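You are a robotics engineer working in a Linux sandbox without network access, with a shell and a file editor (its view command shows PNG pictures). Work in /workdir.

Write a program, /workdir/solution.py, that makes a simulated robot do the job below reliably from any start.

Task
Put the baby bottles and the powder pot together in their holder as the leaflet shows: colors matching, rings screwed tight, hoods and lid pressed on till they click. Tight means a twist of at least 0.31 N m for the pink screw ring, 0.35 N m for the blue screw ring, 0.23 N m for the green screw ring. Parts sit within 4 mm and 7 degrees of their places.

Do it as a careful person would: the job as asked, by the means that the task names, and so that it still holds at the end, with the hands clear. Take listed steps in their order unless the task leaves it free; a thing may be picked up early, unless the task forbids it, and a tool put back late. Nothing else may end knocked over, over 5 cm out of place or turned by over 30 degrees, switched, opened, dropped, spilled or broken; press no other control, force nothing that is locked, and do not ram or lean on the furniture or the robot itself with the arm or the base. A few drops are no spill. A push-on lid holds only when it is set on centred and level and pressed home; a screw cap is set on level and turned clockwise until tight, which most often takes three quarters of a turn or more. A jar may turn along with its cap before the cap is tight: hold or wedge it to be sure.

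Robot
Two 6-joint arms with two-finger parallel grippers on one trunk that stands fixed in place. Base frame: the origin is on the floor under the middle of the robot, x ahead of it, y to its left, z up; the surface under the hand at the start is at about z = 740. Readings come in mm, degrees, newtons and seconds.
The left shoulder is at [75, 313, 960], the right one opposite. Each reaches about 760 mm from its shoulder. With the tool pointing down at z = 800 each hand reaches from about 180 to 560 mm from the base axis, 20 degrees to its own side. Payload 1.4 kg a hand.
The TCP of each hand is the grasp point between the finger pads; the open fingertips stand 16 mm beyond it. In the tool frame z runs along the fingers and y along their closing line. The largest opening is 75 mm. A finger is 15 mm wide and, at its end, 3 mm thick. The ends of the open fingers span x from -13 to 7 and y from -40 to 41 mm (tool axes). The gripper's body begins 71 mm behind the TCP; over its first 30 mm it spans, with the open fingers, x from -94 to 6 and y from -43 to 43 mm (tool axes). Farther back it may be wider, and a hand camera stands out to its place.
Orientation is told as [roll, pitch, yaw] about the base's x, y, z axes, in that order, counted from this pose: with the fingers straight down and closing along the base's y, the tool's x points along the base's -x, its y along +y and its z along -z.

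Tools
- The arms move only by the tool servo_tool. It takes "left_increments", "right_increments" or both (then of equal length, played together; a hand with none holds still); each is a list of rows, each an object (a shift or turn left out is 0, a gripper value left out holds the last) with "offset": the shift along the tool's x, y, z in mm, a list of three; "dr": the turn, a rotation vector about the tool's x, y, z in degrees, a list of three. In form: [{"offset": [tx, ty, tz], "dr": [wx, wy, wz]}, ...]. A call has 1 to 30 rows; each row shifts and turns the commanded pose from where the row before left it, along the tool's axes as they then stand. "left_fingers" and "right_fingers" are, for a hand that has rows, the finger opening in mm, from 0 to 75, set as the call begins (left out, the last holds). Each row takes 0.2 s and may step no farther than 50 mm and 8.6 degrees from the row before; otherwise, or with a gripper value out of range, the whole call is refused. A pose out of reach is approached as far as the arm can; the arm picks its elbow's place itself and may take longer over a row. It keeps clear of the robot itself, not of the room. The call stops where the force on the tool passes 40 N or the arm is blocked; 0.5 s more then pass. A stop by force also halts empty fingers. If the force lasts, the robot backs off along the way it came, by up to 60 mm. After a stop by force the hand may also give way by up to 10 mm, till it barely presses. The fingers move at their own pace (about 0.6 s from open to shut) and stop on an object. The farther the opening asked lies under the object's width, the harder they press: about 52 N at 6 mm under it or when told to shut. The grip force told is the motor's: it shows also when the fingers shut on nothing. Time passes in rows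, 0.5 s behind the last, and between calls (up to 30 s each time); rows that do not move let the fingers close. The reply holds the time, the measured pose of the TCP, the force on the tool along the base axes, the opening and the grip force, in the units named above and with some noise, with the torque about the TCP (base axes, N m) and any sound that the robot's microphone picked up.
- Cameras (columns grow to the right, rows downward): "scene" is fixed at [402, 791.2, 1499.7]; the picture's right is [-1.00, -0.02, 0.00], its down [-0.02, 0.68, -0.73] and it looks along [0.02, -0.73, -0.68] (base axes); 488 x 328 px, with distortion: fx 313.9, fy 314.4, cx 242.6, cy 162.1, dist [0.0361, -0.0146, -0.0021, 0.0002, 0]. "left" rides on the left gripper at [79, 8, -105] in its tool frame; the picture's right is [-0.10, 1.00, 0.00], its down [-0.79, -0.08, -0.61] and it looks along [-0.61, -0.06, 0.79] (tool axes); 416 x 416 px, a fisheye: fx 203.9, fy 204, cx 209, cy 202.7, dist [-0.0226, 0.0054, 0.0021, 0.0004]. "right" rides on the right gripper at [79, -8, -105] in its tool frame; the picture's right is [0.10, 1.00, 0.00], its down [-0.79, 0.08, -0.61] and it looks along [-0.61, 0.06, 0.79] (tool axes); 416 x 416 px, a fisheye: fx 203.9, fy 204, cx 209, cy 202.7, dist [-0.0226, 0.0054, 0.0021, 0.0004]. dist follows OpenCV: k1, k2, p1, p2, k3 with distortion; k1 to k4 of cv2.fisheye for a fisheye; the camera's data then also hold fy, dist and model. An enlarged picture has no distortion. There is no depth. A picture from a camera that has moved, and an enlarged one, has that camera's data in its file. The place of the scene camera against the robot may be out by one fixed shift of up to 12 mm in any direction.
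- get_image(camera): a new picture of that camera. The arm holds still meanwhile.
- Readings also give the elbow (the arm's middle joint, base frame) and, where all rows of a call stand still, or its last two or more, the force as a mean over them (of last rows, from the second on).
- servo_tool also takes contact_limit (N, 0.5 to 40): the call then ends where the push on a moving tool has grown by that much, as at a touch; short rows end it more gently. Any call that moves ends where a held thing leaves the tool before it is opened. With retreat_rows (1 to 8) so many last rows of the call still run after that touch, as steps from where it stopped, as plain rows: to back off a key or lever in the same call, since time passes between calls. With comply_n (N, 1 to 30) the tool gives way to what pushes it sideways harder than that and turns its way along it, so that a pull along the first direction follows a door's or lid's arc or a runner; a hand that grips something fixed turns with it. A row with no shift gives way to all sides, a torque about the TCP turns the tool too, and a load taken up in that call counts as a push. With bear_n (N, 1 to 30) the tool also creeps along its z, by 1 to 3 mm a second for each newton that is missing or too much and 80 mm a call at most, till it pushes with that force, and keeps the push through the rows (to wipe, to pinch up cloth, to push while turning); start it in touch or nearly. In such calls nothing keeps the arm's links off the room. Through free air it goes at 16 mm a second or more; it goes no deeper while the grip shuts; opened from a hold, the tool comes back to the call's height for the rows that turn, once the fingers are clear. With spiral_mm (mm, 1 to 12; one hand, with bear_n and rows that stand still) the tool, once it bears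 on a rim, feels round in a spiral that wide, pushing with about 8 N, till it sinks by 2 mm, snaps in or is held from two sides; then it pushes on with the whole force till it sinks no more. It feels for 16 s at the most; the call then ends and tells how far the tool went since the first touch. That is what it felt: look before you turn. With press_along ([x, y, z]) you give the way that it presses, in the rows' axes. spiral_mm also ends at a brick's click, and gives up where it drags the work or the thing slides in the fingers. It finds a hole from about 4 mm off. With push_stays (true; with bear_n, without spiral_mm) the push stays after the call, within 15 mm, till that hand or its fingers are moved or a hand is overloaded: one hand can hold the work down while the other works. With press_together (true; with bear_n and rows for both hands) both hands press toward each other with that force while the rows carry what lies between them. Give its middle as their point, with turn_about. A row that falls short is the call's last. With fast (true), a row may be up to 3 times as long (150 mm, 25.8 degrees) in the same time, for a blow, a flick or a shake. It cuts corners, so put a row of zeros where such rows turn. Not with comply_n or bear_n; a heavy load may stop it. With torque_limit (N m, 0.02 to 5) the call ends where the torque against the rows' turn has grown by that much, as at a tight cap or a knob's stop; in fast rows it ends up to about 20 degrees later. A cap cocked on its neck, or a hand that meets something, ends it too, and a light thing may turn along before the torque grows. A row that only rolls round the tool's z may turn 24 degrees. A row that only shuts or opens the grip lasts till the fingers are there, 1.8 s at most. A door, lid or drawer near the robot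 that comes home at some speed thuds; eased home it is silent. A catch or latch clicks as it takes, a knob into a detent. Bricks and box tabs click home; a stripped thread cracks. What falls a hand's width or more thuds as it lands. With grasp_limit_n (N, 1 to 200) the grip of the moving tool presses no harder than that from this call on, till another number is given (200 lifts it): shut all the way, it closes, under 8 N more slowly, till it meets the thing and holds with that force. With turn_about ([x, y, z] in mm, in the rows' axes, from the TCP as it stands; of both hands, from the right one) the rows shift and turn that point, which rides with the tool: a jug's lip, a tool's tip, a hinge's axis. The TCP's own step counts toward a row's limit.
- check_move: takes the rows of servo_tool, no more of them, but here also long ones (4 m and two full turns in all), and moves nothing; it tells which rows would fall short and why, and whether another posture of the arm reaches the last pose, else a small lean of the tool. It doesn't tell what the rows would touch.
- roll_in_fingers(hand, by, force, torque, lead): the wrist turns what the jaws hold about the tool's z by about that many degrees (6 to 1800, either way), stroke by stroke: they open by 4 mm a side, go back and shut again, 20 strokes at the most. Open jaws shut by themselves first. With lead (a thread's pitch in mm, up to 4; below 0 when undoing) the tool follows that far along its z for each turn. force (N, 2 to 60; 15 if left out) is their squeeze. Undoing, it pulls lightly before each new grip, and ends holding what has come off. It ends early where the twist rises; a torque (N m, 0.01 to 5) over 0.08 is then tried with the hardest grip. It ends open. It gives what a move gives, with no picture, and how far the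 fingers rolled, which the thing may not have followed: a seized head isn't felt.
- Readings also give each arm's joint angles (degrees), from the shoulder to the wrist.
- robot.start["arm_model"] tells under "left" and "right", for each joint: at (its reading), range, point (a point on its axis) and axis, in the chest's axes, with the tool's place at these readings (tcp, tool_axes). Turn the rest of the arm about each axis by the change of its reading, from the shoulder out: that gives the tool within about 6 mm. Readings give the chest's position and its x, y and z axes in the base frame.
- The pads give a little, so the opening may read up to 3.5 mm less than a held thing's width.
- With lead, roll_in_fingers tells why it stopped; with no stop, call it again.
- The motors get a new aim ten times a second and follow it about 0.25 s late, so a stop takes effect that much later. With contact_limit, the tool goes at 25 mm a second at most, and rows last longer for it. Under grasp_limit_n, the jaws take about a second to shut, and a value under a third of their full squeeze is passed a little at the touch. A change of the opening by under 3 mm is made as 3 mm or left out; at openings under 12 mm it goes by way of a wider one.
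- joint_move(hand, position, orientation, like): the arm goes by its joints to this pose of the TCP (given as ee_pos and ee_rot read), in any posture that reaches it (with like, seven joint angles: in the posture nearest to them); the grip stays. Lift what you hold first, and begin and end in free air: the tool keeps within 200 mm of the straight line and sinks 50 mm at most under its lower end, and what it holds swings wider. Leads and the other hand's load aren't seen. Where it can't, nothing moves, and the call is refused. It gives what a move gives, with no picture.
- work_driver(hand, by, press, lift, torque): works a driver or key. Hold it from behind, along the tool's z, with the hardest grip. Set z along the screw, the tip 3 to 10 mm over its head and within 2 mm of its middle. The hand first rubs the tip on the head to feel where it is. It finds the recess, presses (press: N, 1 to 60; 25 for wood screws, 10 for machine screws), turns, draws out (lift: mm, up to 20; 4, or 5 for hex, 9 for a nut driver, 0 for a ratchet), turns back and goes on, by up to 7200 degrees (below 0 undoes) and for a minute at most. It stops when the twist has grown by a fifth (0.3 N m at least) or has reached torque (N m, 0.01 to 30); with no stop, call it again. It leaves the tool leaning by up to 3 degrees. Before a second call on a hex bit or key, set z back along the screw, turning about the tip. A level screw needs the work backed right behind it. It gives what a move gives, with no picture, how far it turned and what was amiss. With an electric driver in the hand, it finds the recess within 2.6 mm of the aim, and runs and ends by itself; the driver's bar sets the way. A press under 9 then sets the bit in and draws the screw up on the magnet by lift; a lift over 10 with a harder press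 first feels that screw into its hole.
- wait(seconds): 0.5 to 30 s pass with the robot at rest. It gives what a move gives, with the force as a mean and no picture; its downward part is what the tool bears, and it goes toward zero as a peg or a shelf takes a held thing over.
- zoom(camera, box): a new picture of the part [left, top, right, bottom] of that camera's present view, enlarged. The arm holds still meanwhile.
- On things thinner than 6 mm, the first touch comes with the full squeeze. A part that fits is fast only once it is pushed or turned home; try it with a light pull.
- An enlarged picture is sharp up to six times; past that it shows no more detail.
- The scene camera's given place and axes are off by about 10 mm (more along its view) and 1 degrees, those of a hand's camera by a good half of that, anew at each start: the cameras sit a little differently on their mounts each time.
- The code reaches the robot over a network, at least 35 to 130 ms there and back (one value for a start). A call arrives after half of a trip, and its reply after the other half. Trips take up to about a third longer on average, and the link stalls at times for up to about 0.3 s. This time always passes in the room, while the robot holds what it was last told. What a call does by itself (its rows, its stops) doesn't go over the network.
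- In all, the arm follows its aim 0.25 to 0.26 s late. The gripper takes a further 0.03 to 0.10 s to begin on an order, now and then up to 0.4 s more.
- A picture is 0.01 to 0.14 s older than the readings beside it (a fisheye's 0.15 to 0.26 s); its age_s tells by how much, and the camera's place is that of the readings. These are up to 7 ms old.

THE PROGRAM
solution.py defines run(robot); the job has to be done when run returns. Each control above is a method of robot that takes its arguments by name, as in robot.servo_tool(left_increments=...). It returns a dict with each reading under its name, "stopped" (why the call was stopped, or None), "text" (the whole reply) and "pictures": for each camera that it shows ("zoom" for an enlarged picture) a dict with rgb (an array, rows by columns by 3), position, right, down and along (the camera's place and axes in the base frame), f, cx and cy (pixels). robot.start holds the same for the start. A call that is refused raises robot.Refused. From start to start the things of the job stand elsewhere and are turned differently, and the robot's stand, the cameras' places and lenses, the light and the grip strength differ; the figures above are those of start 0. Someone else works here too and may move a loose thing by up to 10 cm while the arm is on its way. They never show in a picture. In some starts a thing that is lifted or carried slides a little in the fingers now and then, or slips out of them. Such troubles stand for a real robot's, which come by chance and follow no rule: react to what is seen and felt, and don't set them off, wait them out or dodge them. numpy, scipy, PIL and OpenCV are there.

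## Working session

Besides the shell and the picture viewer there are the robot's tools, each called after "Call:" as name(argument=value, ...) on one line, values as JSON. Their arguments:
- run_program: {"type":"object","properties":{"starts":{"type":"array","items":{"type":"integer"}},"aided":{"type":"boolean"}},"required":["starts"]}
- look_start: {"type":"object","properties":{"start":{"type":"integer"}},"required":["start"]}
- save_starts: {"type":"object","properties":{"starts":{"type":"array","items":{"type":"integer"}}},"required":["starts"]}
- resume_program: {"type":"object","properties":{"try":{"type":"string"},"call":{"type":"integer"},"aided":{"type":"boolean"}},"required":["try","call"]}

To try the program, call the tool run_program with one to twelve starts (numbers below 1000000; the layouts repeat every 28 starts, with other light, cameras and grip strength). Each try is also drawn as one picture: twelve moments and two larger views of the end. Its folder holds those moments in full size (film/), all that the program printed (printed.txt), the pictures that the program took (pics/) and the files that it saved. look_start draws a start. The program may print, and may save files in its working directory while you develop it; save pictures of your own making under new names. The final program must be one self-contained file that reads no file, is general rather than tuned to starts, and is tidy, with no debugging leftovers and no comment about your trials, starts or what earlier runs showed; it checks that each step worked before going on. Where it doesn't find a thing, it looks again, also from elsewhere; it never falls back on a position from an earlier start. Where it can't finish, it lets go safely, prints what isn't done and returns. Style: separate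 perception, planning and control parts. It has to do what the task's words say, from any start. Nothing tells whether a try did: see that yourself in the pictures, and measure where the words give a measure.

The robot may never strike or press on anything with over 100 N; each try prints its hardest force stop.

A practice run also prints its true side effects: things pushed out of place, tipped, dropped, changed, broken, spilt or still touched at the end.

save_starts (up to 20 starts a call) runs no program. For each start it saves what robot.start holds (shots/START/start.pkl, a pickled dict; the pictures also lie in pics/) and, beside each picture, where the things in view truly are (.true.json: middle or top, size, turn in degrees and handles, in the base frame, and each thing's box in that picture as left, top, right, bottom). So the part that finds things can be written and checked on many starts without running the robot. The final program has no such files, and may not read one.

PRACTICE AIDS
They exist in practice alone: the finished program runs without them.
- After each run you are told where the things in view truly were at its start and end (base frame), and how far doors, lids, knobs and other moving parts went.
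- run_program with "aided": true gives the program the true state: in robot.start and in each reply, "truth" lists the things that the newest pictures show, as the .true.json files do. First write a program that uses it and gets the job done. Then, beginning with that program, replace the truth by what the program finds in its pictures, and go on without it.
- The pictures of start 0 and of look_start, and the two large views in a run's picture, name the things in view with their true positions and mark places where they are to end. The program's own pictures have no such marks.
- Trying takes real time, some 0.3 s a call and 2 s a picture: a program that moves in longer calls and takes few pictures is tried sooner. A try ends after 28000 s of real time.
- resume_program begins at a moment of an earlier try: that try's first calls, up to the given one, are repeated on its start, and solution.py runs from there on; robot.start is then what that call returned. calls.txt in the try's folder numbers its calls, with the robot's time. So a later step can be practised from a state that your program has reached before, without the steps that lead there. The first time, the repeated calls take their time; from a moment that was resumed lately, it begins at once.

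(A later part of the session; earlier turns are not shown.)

View /workdir/view/a.png

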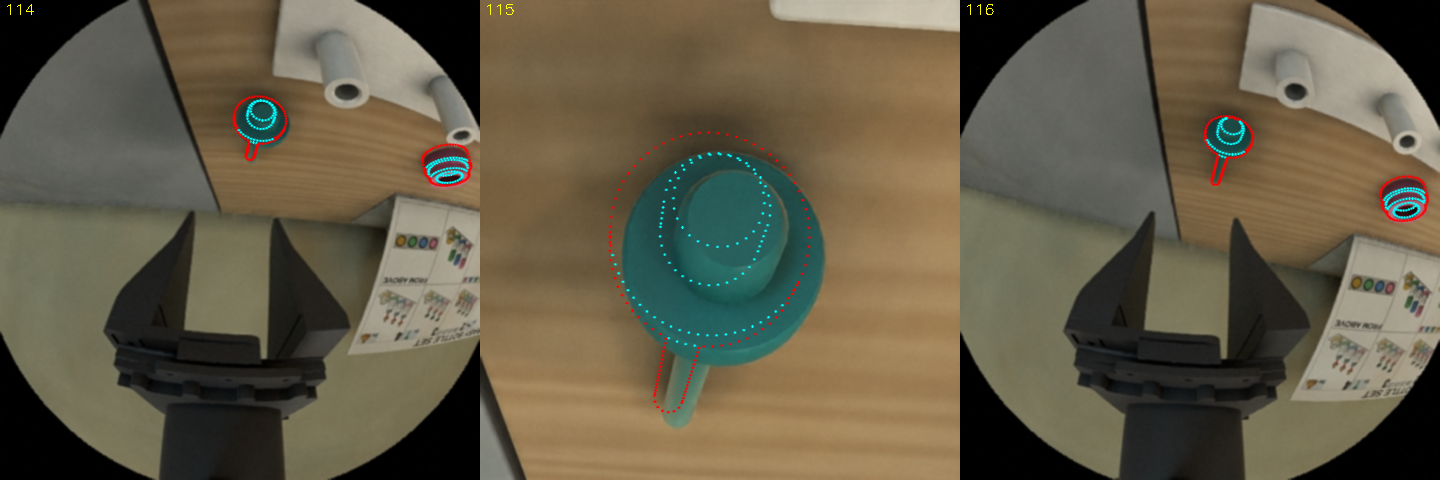

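```bash
cd /workdir; wc -l src/*; cat dev/build.sh; cat src/j_job.py
```

```text
   215 src/a_geometry.py
   260 src/b_models.py
   296 src/c_vision.py
   105 src/d_calibration.py
   208 src/e_search.py
   119 src/f_room.py
   134 src/g_closeup.py
   498 src/h_plan.py
   240 src/i_control.py
   611 src/j_job.py
  2686 total
#!/bin/bash
# usage: build.sh [extra files]
cd /workdir; cat src/[a-y]_*.py "$@" > solution.py; python3 -c "import ast;ast.parse(open('solution.py').read())" && wc -l solution.py


# =============================================================================
# The job
# =============================================================================

# Where a hand looks from in a survey: its bearing and reach from the arm's base, its height, lean and roll.
SURVEY = ((0, 260, 1000, 8, 0), (20, 250, 1000, 8, 70), (35, 300, 1015, 14, 0), (22, 470, 1025, 24, -70),
          (15, 470, 1025, 24, 80), (0, 460, 1025, 20, 0), (-15, 470, 1025, 24, -80), (-22, 470, 1025, 24, 70),
          (-35, 300, 1015, 14, 0), (-20, 250, 1000, 8, -70))
FINGER_REGION = [95, 115, 325, 345]
TIGHT = {"pink": 0.31, "blue": 0.35, "green": 0.23}
RING_PUSH = 18.0   # a ring binds unless it is pushed onto its bottle
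THREAD = 860.0   # how far a ring is turned to be sure that it is down
PUSH_ON = ("hood", "lid")
ATTEMPTS = 5
MOST_STEPS = 110


def survey_joints(hand, bearing, reach, height, lean, roll):
    position = flat(arm_base(hand)) + reach * direction(bearing) + height * Z
    return inverse_kinematics(hand, pose(position, tool_rotation(bearing, lean) @ about(2, roll)))


def parking_pose(hand):
    return pose([230.0, 470.0 * SIDE[hand], 1000.0], tool_rotation(35.0 * SIDE[hand], 0.0))


def attempt(action, *arguments):
    try:
        action(*arguments)
    except Mishap as mishap:
        print(f"{action.__name__.replace('_', ' ')}: {mishap}")


class Job:
    """Takes the leaflet's steps one by one, and looks at or feels the outcome of each.

    fast holds the feeders that are tight and the hoods and lid that have clicked. unsure is set when things
    may lie elsewhere than is known; doubted are parts that may no longer be on their stacks.
    """

    def __init__(self, robot):
        self.body = Body(robot)
        self.arms = self.body.arms
        self.parts, self.doubted, self.fast = [], [], set()
        self.planner = self.hold = None
        self.failures, self.hops = Counter(), Counter()
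        self.surveys, self.unsure, self.holder_set = 0, False, False

    @property
    def missing(self):
        return lacking(self.parts, self.planner.stacks if self.planner else STACKS)

    # ----- Looking -----

    def fit_cameras(self):
        """Finds how the cameras sit on the hands, from pictures of the fingers."""
        self.body.move({hand: [survey_joints(hand, *SURVEY[0])] for hand in SIDE})
        shots = {hand: [] for hand in SIDE}
        for opening in (WIDEST, 24.0):
            self.body.play(dict.fromkeys(SIDE, 3 * [pose()]), left_fingers=opening, right_fingers=opening)
            for hand, arm in self.arms.items():
                shots[hand].append((arm.enlarged(FINGER_REGION), arm.opening))
        for hand, arm in self.arms.items():
            arm.model.mount = fit_mount(arm.model.mount, shots[hand])

    def survey(self):
        """Wide pictures of the whole table, from other places each time."""
        pictures, swing, way = [], 5.0 * (self.surveys % 3 - 3 * (self.surveys % 3 == 2)), (-1) ** self.surveys
        self.surveys += 1
        for bearing, reach, height, lean, roll in SURVEY:
            routes = {hand: [survey_joints(hand, bearing + swing, reach, height, lean, way * roll)] for hand in SIDE}
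            if self.body.move(routes, left_fingers=4, right_fingers=4) not in (None, FELL_SHORT):
                raise Mishap("an arm was stopped while looking round")
            pictures += [arm.picture() for arm in self.arms.values()]
        return pictures

    def take_stock(self):
        pictures = [Picture(self.body.reply["pictures"][hand], arm) for hand, arm in self.arms.items()]
        self.fit_cameras()
        for picture in pictures:
            picture.locate()
        while self.missing and self.surveys < 2 or not self.parts and self.surveys < 4:
            pictures += self.survey()
            found = take_stock(pictures)
            self.parts[:] = found if any(part.kind == "well" for part in found) else []
        if not self.parts:
            raise Mishap("the holder was not found")
        for part in self.parts:
            part.pose = grounded(part)
        models = {hand: arm.model for hand, arm in self.arms.items()}
        self.planner = Planner(models, Room(pictures, self.parts), self.parts)

    def look_round(self):
        """Looks over the whole table again for parts that have moved or fallen."""
        for arm in self.arms.values():
            self.park(arm)
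        pictures = self.survey()
        for picture in pictures:
            review(picture, self.parts, [])
        for part in [p for p in self.parts if p.loose]:
            if len(cross_check(pictures, [part], self.planner.others(part))) < 2:
                self.parts.remove(part)
        known = [part for part in self.parts if part not in self.doubted]
        for part in seek(pictures, lacking(known, self.planner.stacks), known, True):
            if any(length(flat(p.centre - part.centre)) < 20 for p in self.doubted):
                continue
            if (part.kind, part.colour) not in self.missing:
                self.parts.remove(next(p for p in self.doubted if p.name == part.name and p in self.parts))
            self.parts.append(part.at(grounded(part)))
        self.unsure, self.doubted = False, []

    def glance(self, arm):
        """Follows what has moved within the hand's view; tells how far the holder has."""
        carried = self.carried()
        before = np.array([well.foot for well in self.planner.wells])
        review(arm.picture(), self.parts, carried)
        moved = length(np.array([well.foot for well in self.planner.wells]) - before).max()
        self.holder_set &= moved < 30
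        return moved

    def carried(self):
        """The parts in the hand, with their poses brought up to date."""
        if self.hold is None:
            return []
        load = self.planner.moving_with(self.hold.part)
        shift_all(load, self.arms[self.hold.hand].tool @ self.hold.inside @ inverse(self.hold.part.pose))
        return load

    def look_at(self, arm, part):
        """The part as it is seen from close by."""
        sighting = judge(arm.close_up([part], 16), part, 12.0, self.planner.others(part), 2.0)
        if sighting.score < 0.35:
            self.unsure = True
            raise Mishap("it is not where it was seen before")
        return sighting.part

    def look_at_held(self, arm):
        hold = self.hold
        self.carried()
        found, score = fit_held(arm.close_up([hold.part], 12), hold.part, self.planner.others(hold.part))
        if score > 0.3:
            hold.inside = inverse(arm.tool) @ found.pose

    def look_at_stack(self, arm, stack):
        """Where a stack's foot would be under its top, as that is seen from close by; None if it is not seen."""
        self.carried()
        bare = stack[-1].kind in ("well", "bottle")
        shown = stack if bare else stack[1:]
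        picture, others = arm.close_up(shown, 12), self.planner.others(*shown)
        fit = fit_parts(picture, shown, 10.0, (10, 10, 2.0), 0.0 if bare else (1.5, 1.5, 0), others)
        top = shown[-1].at(fit.motion @ shown[-1].pose)
        there = fit.quality > 0.25 and (bare or overlap(picture, top, others) > 0.3)
        return stack[0].foot + top.centre - shown[-1].centre if there else None

    def look_at_seat(self, arm, well, seat):
        """The seat's place as it is seen from just over it, in one picture with the held part."""
        hold, stack = self.hold, self.planner.stack(well)
        self.carried()
        offset = seat - hold.part.seated(well).foot - hold.handling.early * Z
        shown = [part.at(shifted(part.pose, offset)) for part in stack[1:] or stack]
        picture = arm.close_up([hold.part, *shown], 8, seat[2] - 55)
        others = self.planner.others(*stack[1:] or stack, hold.part)
        found, score = fit_held(picture, hold.part, others + shown)
        if score > 0.5:
            hold.inside = inverse(arm.tool) @ found.pose
        fit = fit_parts(picture, shown, 6.0, (4, 4, 2.0), 0.0, others + self.carried())
        return apply(fit.motion, seat) if fit.quality > 0.45 else seat

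    def doubt(self, stack):
        self.unsure, self.doubted = True, stack[1:]
        return Mishap(f"the {stack[-1].name} is not where it was seen before")

    # ----- Moving -----

    def park(self, arm):
        if length((arm.tool - parking_pose(arm.hand))[:3, 3]) > 25:
            self.follow(arm, parking_pose(arm.hand), arm.opening)

    def travel(self, arm, tool, opening=None):
        """Takes the tool through the air to a pose, with the other arm out of the way."""
        for other in self.arms.values():
            if other is not arm:
                self.park(other)
        self.follow(arm, tool, opening)

    def follow(self, arm, tool, opening):
        hold = self.hold if self.hold and self.hold.hand == arm.hand else None
        obstacles = self.planner.others(*self.carried()) if hold else self.parts
        level = hold and hold.part.kind != "vent" and min(hold.part.axis[2], (tool @ hold.inside)[2, 2]) > 0.9
        upright = hold.inside[:3, 2] if level else None
        goal = arm.model.nearest(tool)
        if joint_room(goal) < -2:
            raise Mishap("it is out of reach")
        route = self.planner.route(arm.hand, arm.q, goal, max(opening or 0, arm.opening), obstacles,
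                                   hold.skin if hold else np.zeros((0, 3)), upright)
        fingers = {} if hold else {arm.hand + "_fingers": float(np.clip(opening, 0, WIDEST))}
        self.check(arm, arm.move(route, 30.0 if hold else 42.0, **fingers))

    def check(self, arm, stopped=None):
        """Makes sure that a move has met nothing and that the hand still holds what it held."""
        if self.hold and self.hold.hand == arm.hand and arm.opening < 0.5 * self.hold.handling.width:
            self.carried()
            self.hold.part.pose = self.hold.origin
            self.hold, self.unsure = None, True
            raise Mishap("it slipped out of the fingers")
        if stopped:
            self.unsure = True
            raise Mishap(f"the {arm.hand} arm was stopped")

    def rise(self, arm, height, **options):
        """Takes the tool straight up or down, as far as the arm reaches."""
        tools = shifted(arm.tool, np.linspace(0, height, 6)[:, None] * Z)
        reached = np.flatnonzero(joint_room(arm.model.nearest(tools)) > -1)
        if len(reached) and reached[-1]:
            stopped = arm.line(tools[reached[-1]], **options)
            self.check(arm, None if options else stopped)
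            if height > 0:
                arm.adapt(2.5)

    def descend(self, arm, tool, height):
        """Lowers the open hand to a pose, with a halt at which the arm's droop is felt."""
        self.check(arm, arm.line(shifted(tool, 0.7 * height * Z), shifted(tool, 14 * Z), speed=14.0, rest=2))
        for _ in range(2):
            arm.adapt()
            self.check(arm, arm.line(tool, speed=7.0, rest=2))
            if abs(arm.tool[2, 3] - tool[2, 3]) < 2.5:
                break
        if length((arm.tool - tool)[:3, 3]) > 7:
            raise Mishap("the hand does not get to it")

    def release(self, arm, height):
        opening = self.hold.handling.opening
        self.hold = None
        arm.open(opening)
        self.rise(arm, height)

    # ----- Taking and setting down -----

    def take(self, arm, carry):
        """Grips a part and lifts it. Tells False, with nothing touched, if things have moved since the plan."""
        part, handling, height = carry.part, carry.handling, approach_height(carry.part)
        planned = part.frame @ carry.grasp
        self.travel(arm, shifted(planned, height * Z), handling.opening)
        self.glance(arm)
        if length((part.frame @ carry.grasp - planned)[:3, 3]) > 30:
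            return False
        seen = self.look_at(arm, part)
        shift_all(self.planner.moving_with(part), grounded(seen) @ inverse(part.pose))
        if not self.planner.still_fits(carry):
            return False
        tool = seen.frame @ carry.grasp
        self.descend(arm, tool, height)
        arm.centre(np.zeros(3), tool[:3, 3], 1.8)
        arm.shut(handling.force)
        if abs(arm.opening - handling.width) > (8 if part.shape.soft else 4):
            arm.open(handling.opening)
            self.rise(arm, height)
            raise Mishap("the fingers did not get hold of it")
        inside = inverse(arm.tool) @ seen.frame
        inside = shifted(inside, -(inverse(arm.tool) @ tool)[1, 3] * Y)
        self.hold, part.well = Hold(arm.hand, part, handling, inside, inside, part.pose), None
        self.rise(arm, height)
        return True

    def lay_down(self, arm, end):
        """Puts what the hand holds on the table."""
        hold = self.hold
        self.check(arm, arm.line(shifted(end, 25 * Z), shifted(end, 2.5 * Z), speed=12.0))
        if hold.handling.force > 24:
            arm.push(hold.foot, 5)
        rest = hold.part.at(arm.tool @ hold.inside)
        rest.pose = shifted(rest.frame, (TABLE - rest.at(rest.frame).skin[:, 2].min()) * Z)
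        shift_all(self.carried(), rest.pose @ inverse(hold.part.pose))
        self.release(arm, approach_height(rest))

    def relay(self, arm, goal):
        """Brings what the hand holds to a resting place."""
        for look in (True, False):
            end = self.planner.stance(self.hold, goal, arm.tool)
            if end is None:
                raise Mishap("there is no room to put it down")
            if look:
                self.travel(arm, shifted(end, 45 * Z))
                self.glance(arm)
                if goal.kind != "well":
                    self.look_at_held(arm)
        self.travel(arm, shifted(end, 40 * Z))
        self.lay_down(arm, end)

    def seat_stance(self, arm, well):
        end = self.planner.stance(self.hold, self.hold.part.seated(well), arm.tool)
        if end is None:
            raise Mishap("its place can't be reached")
        return end

    def sight_seat(self, arm, well):
        """Looks at the held part and at its stack; tells the tool's pose at the seat."""
        hold, stack, tried = self.hold, self.planner.stack(well), []
        for _ in range(4):
            hover = shifted(self.seat_stance(arm, well), hold.handling.lift * Z)
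            tried.append(self.planner.viewpoint(hold, hover, stack[-1], tried))
            self.travel(arm, tried[-1])
            if self.glance(arm) > 25:
                continue
            self.look_at_held(arm)
            foot = self.look_at_stack(arm, stack)
            if foot is not None:
                return shifted(self.seat_stance(arm, well), foot - well.foot)
        raise self.doubt(stack)

    def lower_on(self, arm, well, end, aside):
        """Lowers the held part onto its seat, or that far aside of it; tells the seat's place."""
        hold, handling, kind = self.hold, self.hold.handling, self.hold.part.kind
        seat = apply(end, hold.foot)
        self.travel(arm, shifted(end, handling.lift * Z))
        self.check(arm, arm.line(shifted(end, handling.gate * Z), speed=10.0, rest=2))
        arm.adapt(0.8)
        seat = self.look_at_seat(arm, well, seat)
        point = apply(hold.inside, hold.part.shape.centre * (kind == "vent"))
        arm.centre(point, seat + aside * unit(flat(arm.tool[:3, 0])), 0.7)
        self.check(arm, arm.line(shifted(arm.tool, (seat - apply(arm.tool, hold.foot))[2] * Z), speed=6.0, rest=1))
        if kind in ("vent", "teat"):
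            self.look_at_held(arm)
        else:
            self.check(arm, arm.push(hold.foot, 5))
        return seat

    def is_down(self, arm, seat):
        there = arm.tool @ self.hold.inside
        return there[2, 3] - seat[2] < self.hold.handling.leeway and angle_between(there[:3, 2], Z) < 12

    def clicked(self, heard):
        """Whether there has been a click since that many sounds were heard."""
        return any("snap" in sound or "click" in sound for sound in self.body.sounds[heard:])

    def press(self, arm, point, heard):
        """Presses down ever harder at a point in tool axes, till there is a click; tells if there was one."""
        first = apply(arm.tool, point)
        for force in (11, 17, 22, 27, 32):
            strayed = length((apply(arm.tool, point) - first) * [1.0, 1.0, 0.5]) > 8
            if self.clicked(heard) or strayed or arm.push(point, force):
                break
        arm.relax()
        return self.clicked(heard)

    def seat(self, arm, well):
        """Sets what the hand holds in its place, and presses it home if it is a hood or the lid."""
        part, lift, heard = self.hold.part, self.hold.handling.lift, len(self.body.sounds)
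        for aside in (0.0, 0.0, 2.0, -2.0):
            seat = self.lower_on(arm, well, self.sight_seat(arm, well), aside)
            if self.is_down(arm, seat) or part.kind in PUSH_ON and self.clicked(heard):
                break
            self.rise(arm, lift)
        else:
            raise Mishap("it does not go into its place")
        if part.kind in PUSH_ON and self.press(arm, self.hold.foot, heard):
            self.fast.add(part)
        part.pose, part.well = part.seated(well).pose, well
        self.release(arm, max(lift, 50.0))
        if part.kind not in PUSH_ON or part not in self.fast:
            self.inspect(arm, part, seat - HANDLING["vent"].early * (part.kind == "vent") * Z)

    def inspect(self, arm, part, seat):
        """Makes sure that a part sits on its seat; one that does not counts as loose again."""
        expected = part.at(pose(seat))
        found, score = fit_seated(arm.close_up([expected], 16), expected, self.planner.others(part))
        miss = (found.centre - expected.centre) / (2.0 if part.kind == "vent" else 1.0)
        askew = angle_between(found.axis, Z) > (16 if part.kind == "vent" else 8)
        high = miss[2] > HANDLING[part.kind].leeway + 2 and part.kind != "ring"   # screwing will show that
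        if score > 0.35 and length(flat(miss)) < 10 and not high and not askew:
            return
        self.hops[part] += 1
        part.pose, part.well = shifted(found.pose, flat(part.foot - seat)), None
        self.unsure |= score < 0.35
        raise Mishap("it does not sit right")

    def carry(self, carry):
        arm = self.arms[carry.hand]
        if not self.take(arm, carry):
            self.failures[carry.part.name] += 0.4
        elif carry.goal.well:
            self.seat(arm, carry.goal.well)
        else:
            self.hops[carry.part] += 1
            self.relay(arm, carry.goal)
            self.holder_set |= carry.part.kind == "well"

    # ----- Screwing and pressing -----

    def screw(self, arm, stroke):
        """One stroke: grips the ring and turns it under a push."""
        handling = HANDLING["ring"]
        arm.shut(handling.force)
        if abs(arm.opening - handling.width) > 4:
            raise Mishap("the fingers did not get hold of it")
        self.check(arm, arm.push(handling.depth * Z, RING_PUSH))
        self.check(arm, arm.move(arm.model.joints(stroke[1:]), 47.0, pushing=True))
        arm.open(handling.opening)

    def screw_down(self, ring):
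        """Turns a ring till the bottle turns along in its well; from then on the stack is one feeder."""
        hand, stroke = self.planner.stroke(ring)
        arm, handling, stack = self.arms[hand], HANDLING["ring"], self.planner.stack(ring.well)
        self.travel(arm, shifted(stroke[0], handling.lift * Z), handling.opening)
        if self.glance(arm) > 20:
            return
        seen, score = fit_tilted(arm.close_up([ring], 12), ring.at(shifted(ring.pose, 4 * Z)),
                                 self.planner.others(ring), 10.0, (10, 10, 3), 0.0)
        if score < 0.35:
            raise self.doubt(stack)
        stroke = shifted(self.planner.stroke(ring, [hand])[1], flat(seen.foot - ring.foot))
        self.travel(arm, shifted(stroke[0], handling.lift * Z), handling.opening)
        self.descend(arm, stroke[0], handling.lift)
        for count in range(int(np.ceil(THREAD / (10 * len(stroke) - 10)))):
            if count:
                self.check(arm, arm.move(arm.model.joints(stroke[::-1]), 47.0))
            self.screw(arm, stroke)
        self.rise(arm, handling.lift)
        self.parts[:] = self.planner.others(*stack[1:]) + [Part("feeder", ring.colour, pose()).seated(ring.well)]
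        self.planner.stacks[ring.colour] = ("feeder", "hood")

    def steady(self, helper, grip):
        """The second hand looks at the feeder that the first one holds, and grips its body."""
        feeder, = self.carried()
        self.check(helper, helper.line(grip @ pose(-60 * Z), speed=20.0))
        seen, score = fit_tilted(helper.close_up([feeder], 12), feeder, self.planner.others(feeder), 14.0, 8, 2.0)
        if score < 0.3:
            raise Mishap("the second hand does not see it")
        grip = shifted(grip, apply(seen.pose, STEADYING.height * Z) - apply(grip, STEADYING.depth * Z))
        self.check(helper, helper.line(grip @ pose(-40 * Z), grip, speed=10.0))
        helper.centre(np.zeros(3), grip[:3, 3], 1.8)
        helper.shut(STEADYING.force)
        if abs(helper.opening - STEADYING.width) > 4:
            raise Mishap("the second hand did not get hold of it")

    def twist(self, arm, helper):
        """Turns the ring of a steadied feeder well past the torque asked for; tells if it got there.

        The joints' friction adds to the torque read at the ring and takes from that read at the bottle.
        """
        feeder, = self.carried()
        axis, centre, torque = feeder.axis, feeder.centre, 1.6 * TIGHT[feeder.colour] + 0.1
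        first, turn_done, felt = arm.tool, 0.0, 0.0
        self.check(arm, self.body.exert({own.hand: (apply(inverse(own.tool), centre), way * RING_PUSH * axis,
                                                    way * torque * axis) for own, way in ((arm, -1), (helper, 1))}))
        for _ in range(int(TWIST / 5)):
            goal = turned(first, turn(-min(turn_done + 6, TWIST) * axis), centre)
            self.check(arm, arm.line(goal, speed=12.0, rest=2, pushing=True))
            turn_done = -turn_vector(arm.tool[:3, :3] @ first[:3, :3].T) @ axis
            felt = np.subtract(arm.reading("ft_torque"), helper.reading("ft_torque")) @ axis / 2
            if felt > torque:
                break
        return felt > 0.85 * torque

    def tighten(self, feeder):
        """Lifts a feeder out of its well, tightens its ring between both hands and puts it back."""
        well, carry = feeder.well, self.planner.lifting(feeder)
        arm, helper = self.arms[carry.hand], self.arms[OTHER[carry.hand]]
        if carry.part is not feeder:
            return self.carry(carry)
        if not self.take(arm, carry):
            raise Mishap("it has moved")
        self.look_at_held(arm)
        tool, grip = self.planner.meeting(self.hold)
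        self.travel(arm, tool)
        self.look_at_held(arm)
        self.follow(helper, grip @ pose(-STAND_OFF * Z), WIDEST)
        try:
            self.steady(helper, grip)
            if self.twist(arm, helper):
                self.fast.add(feeder)
        finally:
            self.body.exert({arm.hand: IDLE, helper.hand: IDLE})
            helper.open(WIDEST)
            helper.line(helper.tool @ pose(-45 * Z), grip @ pose(-STAND_OFF * Z), speed=20.0)
        self.seat(arm, well)
        if feeder not in self.fast:
            raise Mishap("it does not get tight")

    def press_home(self, part):
        """Presses on the top of a hood or lid that has not clicked yet; if that fails, it is to be set on anew."""
        hand, tool = self.planner.touch(part)
        arm, heard = self.arms[hand], len(self.body.sounds)
        self.travel(arm, shifted(tool, 40 * Z), 0.0)
        if self.glance(arm) > 20:
            return
        seat = self.look_at_stack(arm, [part.well, part])
        if seat is None:
            raise self.doubt([part.well, part])
        tool = shifted(self.planner.touch(part)[1], flat(seat - part.well.foot))
        self.check(arm, arm.line(tool, speed=10.0))
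        clicked = self.press(arm, FINGERTIP * Z, heard)
        self.rise(arm, 40.0)
        if not clicked:
            part.well = None
            raise Mishap("it does not click")
        self.fast.add(part)

    # ----- The steps in their order -----

    def done(self, part):
        return not part.loose and (part in self.fast or part.kind not in PUSH_ON + ("ring", "feeder"))

    def next_part(self):
        """The first part in the leaflet's order that is not done and whose stack is ready for it."""
        ready = []
        for part in self.parts:
            if self.done(part) or self.failures[part.name] >= ATTEMPTS * (2 if part.kind in ("vent", "teat") else 1):
                continue
            well = part.well or self.planner.well_for(part)
            below = [p for p in self.planner.stack(well)[1:] if p is not part and self.done(p)]
            if len(below) == self.planner.stacks[well.colour].index(part.kind):
                ready.append(part)
        return min(ready, default=None,
                   key=lambda p: (STEPS.index(p.kind), p.loose, -self.hops[p], strain(p.centre).min()))

    def prepare(self):
        """The carry that has to come before the holder is filled, if there is one."""
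        if any(part.well for part in self.parts) or self.failures["holder"] >= ATTEMPTS:
            self.planner.site = self.planner.wells
            return None
        carry = None if self.holder_set else self.planner.holder_carry()
        if carry is None:
            self.holder_set, self.planner.site = True, self.planner.wells
        return carry or self.planner.rescue()

    def step(self):
        """Takes the next step; tells False when there is none left."""
        name, carry = "holder", None
        for arm in self.arms.values():
            arm.command = None
        try:
            if self.unsure:
                self.look_round()
            carry = self.prepare()
            if carry is None:
                part = self.next_part()
                if part is None:
                    self.unsure = bool(self.missing) and self.surveys < 6
                    return self.unsure
                name = part.name
                if not part.loose:
                    {"ring": self.screw_down, "feeder": self.tighten}.get(part.kind, self.press_home)(part)
                    return True
                carry = self.planner.next_carry(part, self.hops[part])
            self.carry(carry)
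        except Mishap as mishap:
            print(f"{name}: {mishap}")
            self.failures[name] += 1
            self.planner.failed += [carry] if carry else []
            self.let_go()
        return True

    def put_away(self, arm):
        end = self.planner.refuge(self.hold, arm.tool)
        if end is None:
            raise Mishap("there is no room to put it down")
        self.travel(arm, shifted(end, 40 * Z))
        self.lay_down(arm, end)

    def put_aside(self, arm):
        """Takes what the hand holds, as it hangs there, over a free place and lowers it."""
        self.carried()
        for ways in itertools.islice(self.planner.resting_places(self.hold.part), 40):
            tool = shifted(arm.tool, flat(ways[0].centre - self.hold.part.centre)) if ways else None
            if ways and joint_room(arm.model.joints(tool)) > 5:
                self.travel(arm, tool)
                break
        self.put_down_here(arm)

    def put_down_here(self, arm):
        """Lowers what the hand holds till it touches something."""
        self.rise(arm, TABLE - min(part.skin[:, 2].min() for part in self.carried()), contact_limit=8)
        self.unsure = True
        self.release(arm, 60.0)

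    def withdraw(self, arm):
        self.hold = None
        if arm.tool[2, 3] < TABLE + 190:
            if arm.reading("grasp_force") > 2:
                arm.open(min(arm.opening + 14, WIDEST))
            self.rise(arm, 55.0)

    def let_go(self):
        """Puts down whatever a hand holds and takes the hands clear of the parts."""
        for remedy in (self.put_away, self.put_aside, self.put_down_here):
            if self.hold:
                attempt(remedy, self.arms[self.hold.hand])
        for arm in self.arms.values():
            attempt(self.withdraw, arm)

    def assemble(self):
        self.take_stock()
        for _ in range(MOST_STEPS):
            if not self.step():
                break
        for arm in self.arms.values():
            attempt(self.park, arm)

    def report(self):
        undone = [f"{colour} {kind} (not found)" for kind, colour in self.missing]
        undone += [part.name for part in self.parts if not self.done(part)]
        print("Not done: " + ", ".join(undone) if undone else "All parts are in their places, tight and clicked.")


def run(robot):
    job = Job(robot)
    attempt(job.assemble)
    job.report()
```

```bash
cd /workdir; cat src/i_control.py src/g_closeup.py
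```

```text
# =============================================================================
# Control
# =============================================================================

FELL_SHORT = "it fell short"
IDLE = np.zeros((3, 3))


def read_pose(reply, hand):
    rotation = Rotation.from_euler("xyz", reply[hand + "_ee_rot"], degrees=True).as_matrix()
    return pose(reply[hand + "_ee_pos"], rotation @ DOWN)


def read_joints(reply, hand):
    """The joint angles, sharpened by the finer reading of the TCP."""
    q = np.delete(np.array(reply[hand + "_joint angles"], float), 2)
    told, reckoned = read_pose(reply, hand), forward(hand, q)
    miss = np.r_[told[:3, 3] - reckoned[:3, 3], turn_vector(told[:3, :3] @ reckoned[:3, :3].T)]
    weight = 1 / np.array([0.1, 0.1, 0.1, 0.07, 0.07, 0.07])
    slope = weight[:, None] * jacobian(hand, q)
    return q + np.linalg.solve(slope.T @ slope + np.eye(6) / 0.06 ** 2, slope.T @ (weight * miss))


def steps_between(poses):
    """The steps from pose to pose, cut up where they are too long for a row."""
    steps = []
    for step in inverse(poses[:-1]) @ poses[1:]:
        count = int(max(length(step[:3, 3]) / 49.0, length(turn_vector(step[:3, :3])) / 8.5)) + 1
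        marks = blend(pose(), step, np.linspace(0, 1, count + 1))
        steps += list(inverse(marks[:-1]) @ marks[1:])
    return steps


class Arm:
    """One arm with its readings. Its joints trail their aims by friction, droop, and give under the tool's effort.

    All three are made up for here. An effort is a point in tool axes, a force exerted there, and a torque.
    """

    def __init__(self, body, hand):
        self.body, self.hand = body, hand
        picture = body.reply["pictures"][hand]
        self.lens = Lens(picture)
        self.model = ArmModel(hand, inverse(read_pose(body.reply, hand)) @ camera_pose(picture))
        self.q, self.command = read_joints(body.reply, hand), None
        self.slack, self.way, self.droop = np.zeros((3, 6))
        self.effort = IDLE
        self.trail = np.array([0.25, 0.7, 0.4, 0.55, 0.45, 0.5])

    @property
    def tool(self):
        return self.model.tool(self.q, self.slack)

    @property
    def opening(self):
        return self.reading("gripper_width")

    @property
    def aim(self):
        """The joint angles that the motors are now told to hold."""
        q = inverse_kinematics(self.hand, self.command)
        return np.where(np.isnan(q), self.q, q)

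    def reading(self, name):
        return self.body.reply[f"{self.hand}_{name}"]

    def torques(self, q):
        return joint_torques(self.hand, q, *self.effort)

    def note(self, way):
        q = read_joints(self.body.reply, self.hand) - FLEX * self.torques(self.q)
        self.slack = np.where(way != 0, way, np.clip(self.slack + (q - self.q) / 0.3, -1, 1))
        self.q = q

    def lag(self, most):
        """How much more than expected the joints that have last moved lag behind their aims."""
        surprise = np.clip(self.aim - self.q - self.droop - self.trail * self.way, -most, most)
        return surprise * (self.way != 0) * (self.effort is IDLE)

    def learn(self):
        surprise = self.lag(0.8)
        self.droop = self.droop + 0.15 * surprise
        self.trail = np.clip(self.trail + 0.15 * surprise * self.way, 0.1, 1.3)

    def adapt(self, most=1.2):
        """Fits the droop to the present posture and load; for an arm that has come to rest in free air."""
        if self.command is not None:
            self.droop = self.droop + self.lag(most)

    def relax(self):
        """Ends the tool's effort. After a stop the commanded pose is not known; it is set to the measured one then."""
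        if self.command is not None and self.effort is not IDLE:
            self.body.exert({self.hand: IDLE})
        if self.command is None:
            self.command, self.way, self.effort = read_pose(self.body.reply, self.hand), np.zeros(6), IDLE
            with suppress(Mishap):   # it is refused close to the other hand
                self.body.call("joint_move", hand=self.hand, position=self.reading("ee_pos"),
                               orientation=self.reading("ee_rot"), like=self.reading("joint angles"))

    def exerting(self, effort):
        """The steps of the commanded pose that change the tool's effort where it stands."""
        if self.command is None:
            self.relax()
        before, self.effort = self.torques(self.q), effort
        aims = self.aim + np.linspace(0, 1, 5)[:, None] * GIVE * (self.torques(self.q) - before)
        aims = np.clip(aims[1:], JOINT_MIN, JOINT_MAX)
        return steps_between(np.concatenate([self.command[None], forward(self.hand, aims)]))

    def steps(self, route, speed, pushing):
        """The steps of the commanded pose that lead the joints along a route; notes the way that each last moves."""
        if self.command is None or not pushing:
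            self.relax()
        path = paced(self.hand, np.vstack([self.q, route]), speed)
        ways, way, turning = [], np.zeros(6), self.q.copy()
        for q in path:
            moved = (np.abs(q - turning) > 0.12) | ((q - turning) * way > 0)
            way = np.where(moved, np.sign(q - turning), way)
            turning = np.where(moved, q, turning)
            ways.append(way)
        aims = path + self.droop + self.trail * np.array(ways) + GIVE * self.torques(path)
        aims, self.way = np.clip(aims, JOINT_MIN, JOINT_MAX), way
        return steps_between(np.concatenate([self.command[None], forward(self.hand, aims)]))

    def move(self, route, speed=40.0, **options):
        """Follows a route; a soft part that gives way in the grip stops the arm as if lost, so it goes on then."""
        for _ in range(3):
            stopped = self.body.move({self.hand: route}, speed, **options)
            if "left the tool" not in (stopped or ""):
                break
            route = route[min(length(np.array(route) - self.q).argmin() + 1, len(route) - 1):]
        return stopped

    def line(self, *tools, speed=22.0, **options):
        """Moves the tool straight from pose to pose; tells why it stopped, if it did."""
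        ends = [self.tool, *tools]
        path = self.model.nearest(np.concatenate([blend(a, b, np.linspace(0.2, 1, 5)) for a, b in zip(ends, tools)]))
        reached = joint_room(path) > -2
        if not reached[-1]:
            raise Mishap("it is out of reach")
        return self.move(path[reached], speed, **options)

    def centre(self, point, target, within):
        """Brings a point in tool axes over a target with the wrist's joints, which have the least friction."""
        before = np.inf
        for _ in range(4):
            miss = (target - apply(self.tool, point))[:2]
            if not within < length(miss) < before + 0.7:
                break
            before = length(miss)
            self.relax()
            slope = jacobian(self.hand, self.q, apply(forward(self.hand, self.q), point))[:2, 3:5]
            change = np.clip(np.linalg.solve(slope.T @ slope + 0.2 * np.eye(2), slope.T @ miss), -1.5, 1.5)
            resting, change = self.aim - self.trail * self.way, np.r_[0, 0, 0, change, 0]
            self.way = way = np.sign(change) * (np.abs(change) > 0.1)
            goal = np.where(way != 0, self.q + change + self.droop + self.trail * way, resting)
            run_up = goal - way * (2 * self.trail + 0.9)
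            commands = forward(self.hand, np.array([self.aim, run_up, run_up, (run_up + goal) / 2, goal, goal]))
            self.body.play({self.hand: steps_between(commands)}, {self.hand: way})

    def hold(self, rows, **options):
        return self.body.play({self.hand: rows * [pose()]}, **options)

    def open(self, width):
        self.relax()
        self.hold(2, **{self.hand + "_fingers": float(width)})

    def shut(self, force):
        self.hold(6, grasp_limit_n=force, **{self.hand + "_fingers": 0})

    def push(self, point, force):
        """Pushes straight down at a point in tool axes, which has to be in touch; tells why it stopped, if it did."""
        return self.body.exert({self.hand: (point, -force * Z, 0.0)})

    def picture(self):
        return Picture(self.body.call("get_image", camera=self.hand)["pictures"][self.hand], self)

    def enlarged(self, region):
        return self.body.call("zoom", camera=self.hand, box=region)["pictures"]["zoom"]

    def close_up(self, parts, margin, floor=0.0):
        return Picture(self.enlarged(framing(self.lens, self.tool @ self.model.mount, parts, margin, floor)), self)


class Body:
    """The robot's controls, with the state of both arms kept up to date. sounds is all that it has heard."""

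    def __init__(self, robot):
        self.robot, self.reply, self.sounds = robot, robot.start, []
        self.arms = {hand: Arm(self, hand) for hand in SIDE}

    def call(self, control, ways=None, **arguments):
        try:
            reply = getattr(self.robot, control)(**arguments)
        except self.robot.Refused as refusal:
            raise Mishap(f"a call was refused ({refusal})") from refusal
        if reply.get("heard"):
            self.sounds.append(str(reply["heard"]))
        if "left_ee_pos" in reply:
            self.reply = reply
            for hand, arm in self.arms.items():
                arm.note((ways or {}).get(hand, np.zeros(6)))
        return reply

    def play(self, steps, ways=None, **options):
        """Plays a list of steps for each moving hand; tells why it stopped, if it did."""
        count = max(len(own) for own in steps.values())
        for first in range(0, count, 30):
            chunks = {hand: [*own, *count * [pose()]][first:min(first + 30, count)] for hand, own in steps.items()}
            rows = {hand + "_increments": [{"offset": step[:3, 3].tolist(), "dr": turn_vector(step[:3, :3]).tolist()}
                                           for step in chunk] for hand, chunk in chunks.items()}
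            stopped = self.call("servo_tool", ways, **rows, **options)["stopped"]
            for hand, chunk in chunks.items():
                arm = self.arms[hand]
                known = arm.command is not None and not stopped
                arm.command = np.linalg.multi_dot([arm.command, *chunk]) if known else None
            if stopped:
                return stopped
        return None

    def exert(self, efforts):
        """Changes the effort of each given hand; tells why it stopped, if it did."""
        return self.play({hand: self.arms[hand].exerting(effort) + 2 * [pose()] for hand, effort in efforts.items()})

    def move(self, routes, speed=40.0, rest=0, pushing=False, **options):
        """Moves each hand through its list of joint angles and rests some rows; tells why it stopped, if it did."""
        steps = {hand: self.arms[hand].steps(route, speed, pushing) + rest * [pose()] for hand, route in routes.items()}
        stopped = self.play(steps, {hand: self.arms[hand].way for hand in routes}, **options)
        for hand in () if stopped else routes:
            arm = self.arms[hand]
            wanted, there = forward(hand, routes[hand][-1]), forward(hand, arm.q)
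            if np.abs(arm.q - routes[hand][-1]).max() > 3.5 and not pushing:
                arm.command = None
            else:
                arm.learn()
            miss = (there - wanted)[:3, 3] * [1.0, 1.0, 0.55]   # a load makes the arm sag
            if length(miss) > 20 or length(turn_vector(wanted[:3, :3].T @ there[:3, :3])) > 7 + 5 * pushing:
                arm.command, stopped = None, FELL_SHORT
        return stopped


# =============================================================================
# Perception: close looks and things that have moved
# =============================================================================

def framing(lens, camera, parts, margin, floor):
    """The square of a camera's view that holds what of the parts lies over a height, with a margin in mm."""
    points = np.vstack([part.skin for part in parts])
    points = apply(inverse(camera), points[points[:, 2] > floor])
    pixels = lens.project(points)
    low, high = pixels.min(0), pixels.max(0)
    half = np.clip(max(high - low) / 2 + margin * lens.focal[0] / length(points.mean(0)), 35, 130)
    middle = np.clip((low + high) / 2, half, lens.size - half)
    return np.round(np.r_[middle - half, middle + half]).astype(int).tolist()


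def grounded(part):
    """The part's pose, put on the table if it is seen in it or barely over it."""
    gap = part.skin[:, 2].min() - TABLE
    return shifted(part.pose, -gap * Z) if gap < 4 else part.pose


def shift_all(parts, motion):
    for part in parts:
        part.pose = pose(apply(motion, part.foot), turn(turn_vector(motion[:3, :3] @ part.pose[:3, :3])))


def level_part(motion, point):
    """What a motion does within the table's plane, at a point."""
    return shifted(turned(pose(), about(2, heading(motion[:3, 0])), point), flat(apply(motion, point) - point))


def fit_tilted(picture, part, others, search, spread, tilt, axes=np.eye(3), pivot=None):
    """The part as it is fitted with the given freedom, and the score of that."""
    for _ in range(3 if part.kind == "vent" else 1):   # seen end on, a vent shows its tilt only faintly
        fit = fit_parts(picture, [part], search, spread, tilt, others, axes, pivot)
        part = part.at(fit.motion @ part.pose)
    return part, float(np.sqrt(fit.quality * overlap(picture, part, others)))


def fit_held(picture, part, others):
    """The part as it truly sits between the fingers, where it may have slid, swung and been squashed."""
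    axes, pivot = picture.tool[:3, :3], apply(picture.tool, 8.0 * Z)
    across = axes[:, 1] @ part.pose[:3, :3]
    give = np.clip(1 - picture.opening / part.shape.soft, 0, 0.3) if part.shape.soft else 0.0
    squash = pose(rotation=np.eye(3) - give * np.outer(across, across))

    def fitted(angle, search, spread, swing):
        guess = part.at(turned(part.pose, turn(angle * axes[:, 1]), pivot) @ squash)
        found, score = fit_tilted(picture, guess, others, search, spread, swing, axes, pivot)
        return part.at(found.pose @ np.linalg.inv(squash)), score

    vent = part.kind == "vent"
    best = fitted(0, 6.0, (3, 1, 2), 12.0 if vent else (0.7, 3, 0.7))
    for angle in (0, -12, 12, -26, 26):
        if best[1] < 0.6:
            found, score = fitted(angle, 16.0, (10, 1, 10), 12.0 if vent else (2, 6, 2))
            best = max(best, (found, score - 0.15), key=lambda option: option[1])
    return best


def fit_seated(picture, part, others):
    """The part as it sits on its stack, maybe askew, and the score of that."""
    best = fit_tilted(picture, part, others, 9.0, (6, 6, 4), (3, 3, 0))
    for angle in range(0, 360, 60):
        if best[1] < 0.55:
            guess = part.at(shifted(turned(part.pose, turn(22 * direction(angle)), part.foot), 6 * Z))
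            found, score = fit_tilted(picture, guess, others, 14.0, (10, 10, 5), (9, 9, 0))
            best = max(best, (found, score - 0.08), key=lambda option: option[1])
    return best


def rim_search(picture, wells):
    """The motion that best lays the wells' rims on their colours, within a hand's width of where they were."""
    cell, middle, azimuth = 4.0, np.mean([well.foot for well in wells], 0), heading(wells[0].pose[:3, 0])
    line = cell * np.arange(-70, 71)
    pixels = picture.pixels(middle + np.reshape(box(line, line, [wells[0].shape.height]), (len(line), -1, 3)))
    rim = (np.abs(np.hypot(*np.indices((19, 19)) - 9) * cell - 30) < 2.6).astype(np.float32)
    moves = np.array(box(line[42:-42], line[42:-42], np.arange(-60.0, 61.0, 3.0)))
    scores = 0.0
    for well, offset in zip(wells, WELL_OFFSETS):
        match = cv2.filter2D(sample(picture.paint(well), pixels) * picture.lens.covers(pixels), -1, rim)
        at = np.round((moves + offset * direction(azimuth + moves[:, 2]))[:, :2] / cell).astype(int) + 70
        scores = scores + match[at[:, 0], at[:, 1]]
    move = moves[scores.argmax()]
    return shifted(turned(pose(), about(2, move[2]), middle), flat(move))


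def follow_holder(picture, fixed, others):
    """Moves the wells and what is in them to where the picture shows them; tells if they may be lost."""
    wells = [part for part in fixed if part.kind == "well"]
    middle = np.mean([well.foot for well in wells], 0)

    def fitted(motion):
        moved = [part.at(motion @ part.pose) for part in fixed]
        fit = fit_parts(picture, [p for p in moved if p.kind == "well"], 9.0, (15, 15, 2), (0, 0, 4),
                        others + [p for p in moved if p.kind != "well"])
        return fit.quality, level_part(fit.motion @ motion, middle)

    shown = sum(outline(picture, well, others + [p for p in fixed if p is not well]).share
                for well in wells if length(well.foot - picture.eye) < 430 and picture.sees(well.centre, -20))
    if shown < 1.2:
        return False
    quality, motion = fitted(pose())
    if quality < 0.45:
        second = fitted(rim_search(picture, wells))
        quality, motion = second if second[0] > quality + 0.12 else (quality, motion)
    if quality > 0.4:
        shift_all(fixed, motion)
    return quality < 0.25


def follow_part(picture, part, others):
    """Moves a loose part to where the picture shows it; tells if it is gone from its place to nowhere in view."""
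    if (length(part.centre - picture.eye) > 430 or not picture.sees(part.centre, 15)
            or outline(picture, part, others).share < 0.7):
        return False
    best = judge(picture, part, 8.0, others, 2.0)
    if best.score < 0.45:
        near = [s for s in detect(picture, [(part.kind, part.colour)], others, True)
                if length(s.part.centre - part.centre) < 150 and s.score > max(0.55, best.score + 0.2)]
        best = max([best] + near, key=lambda sighting: sighting.score)
    if best.score > 0.55 and length(flat(best.part.centre - part.centre)) > 5:
        part.pose = grounded(best.part)
    return best.score < 0.15


def review(picture, parts, carried):
    """Brings the parts' places up to date with a wide picture, and tells which ones it misses."""
    fixed = [part for part in parts if not part.loose and part not in carried]
    gone = fixed if fixed and follow_holder(picture, fixed, [p for p in parts if p not in fixed]) else []
    return gone + [part for part in parts if part.loose and part not in carried
                   and follow_part(picture, part, [p for p in parts if p is not part])]
```

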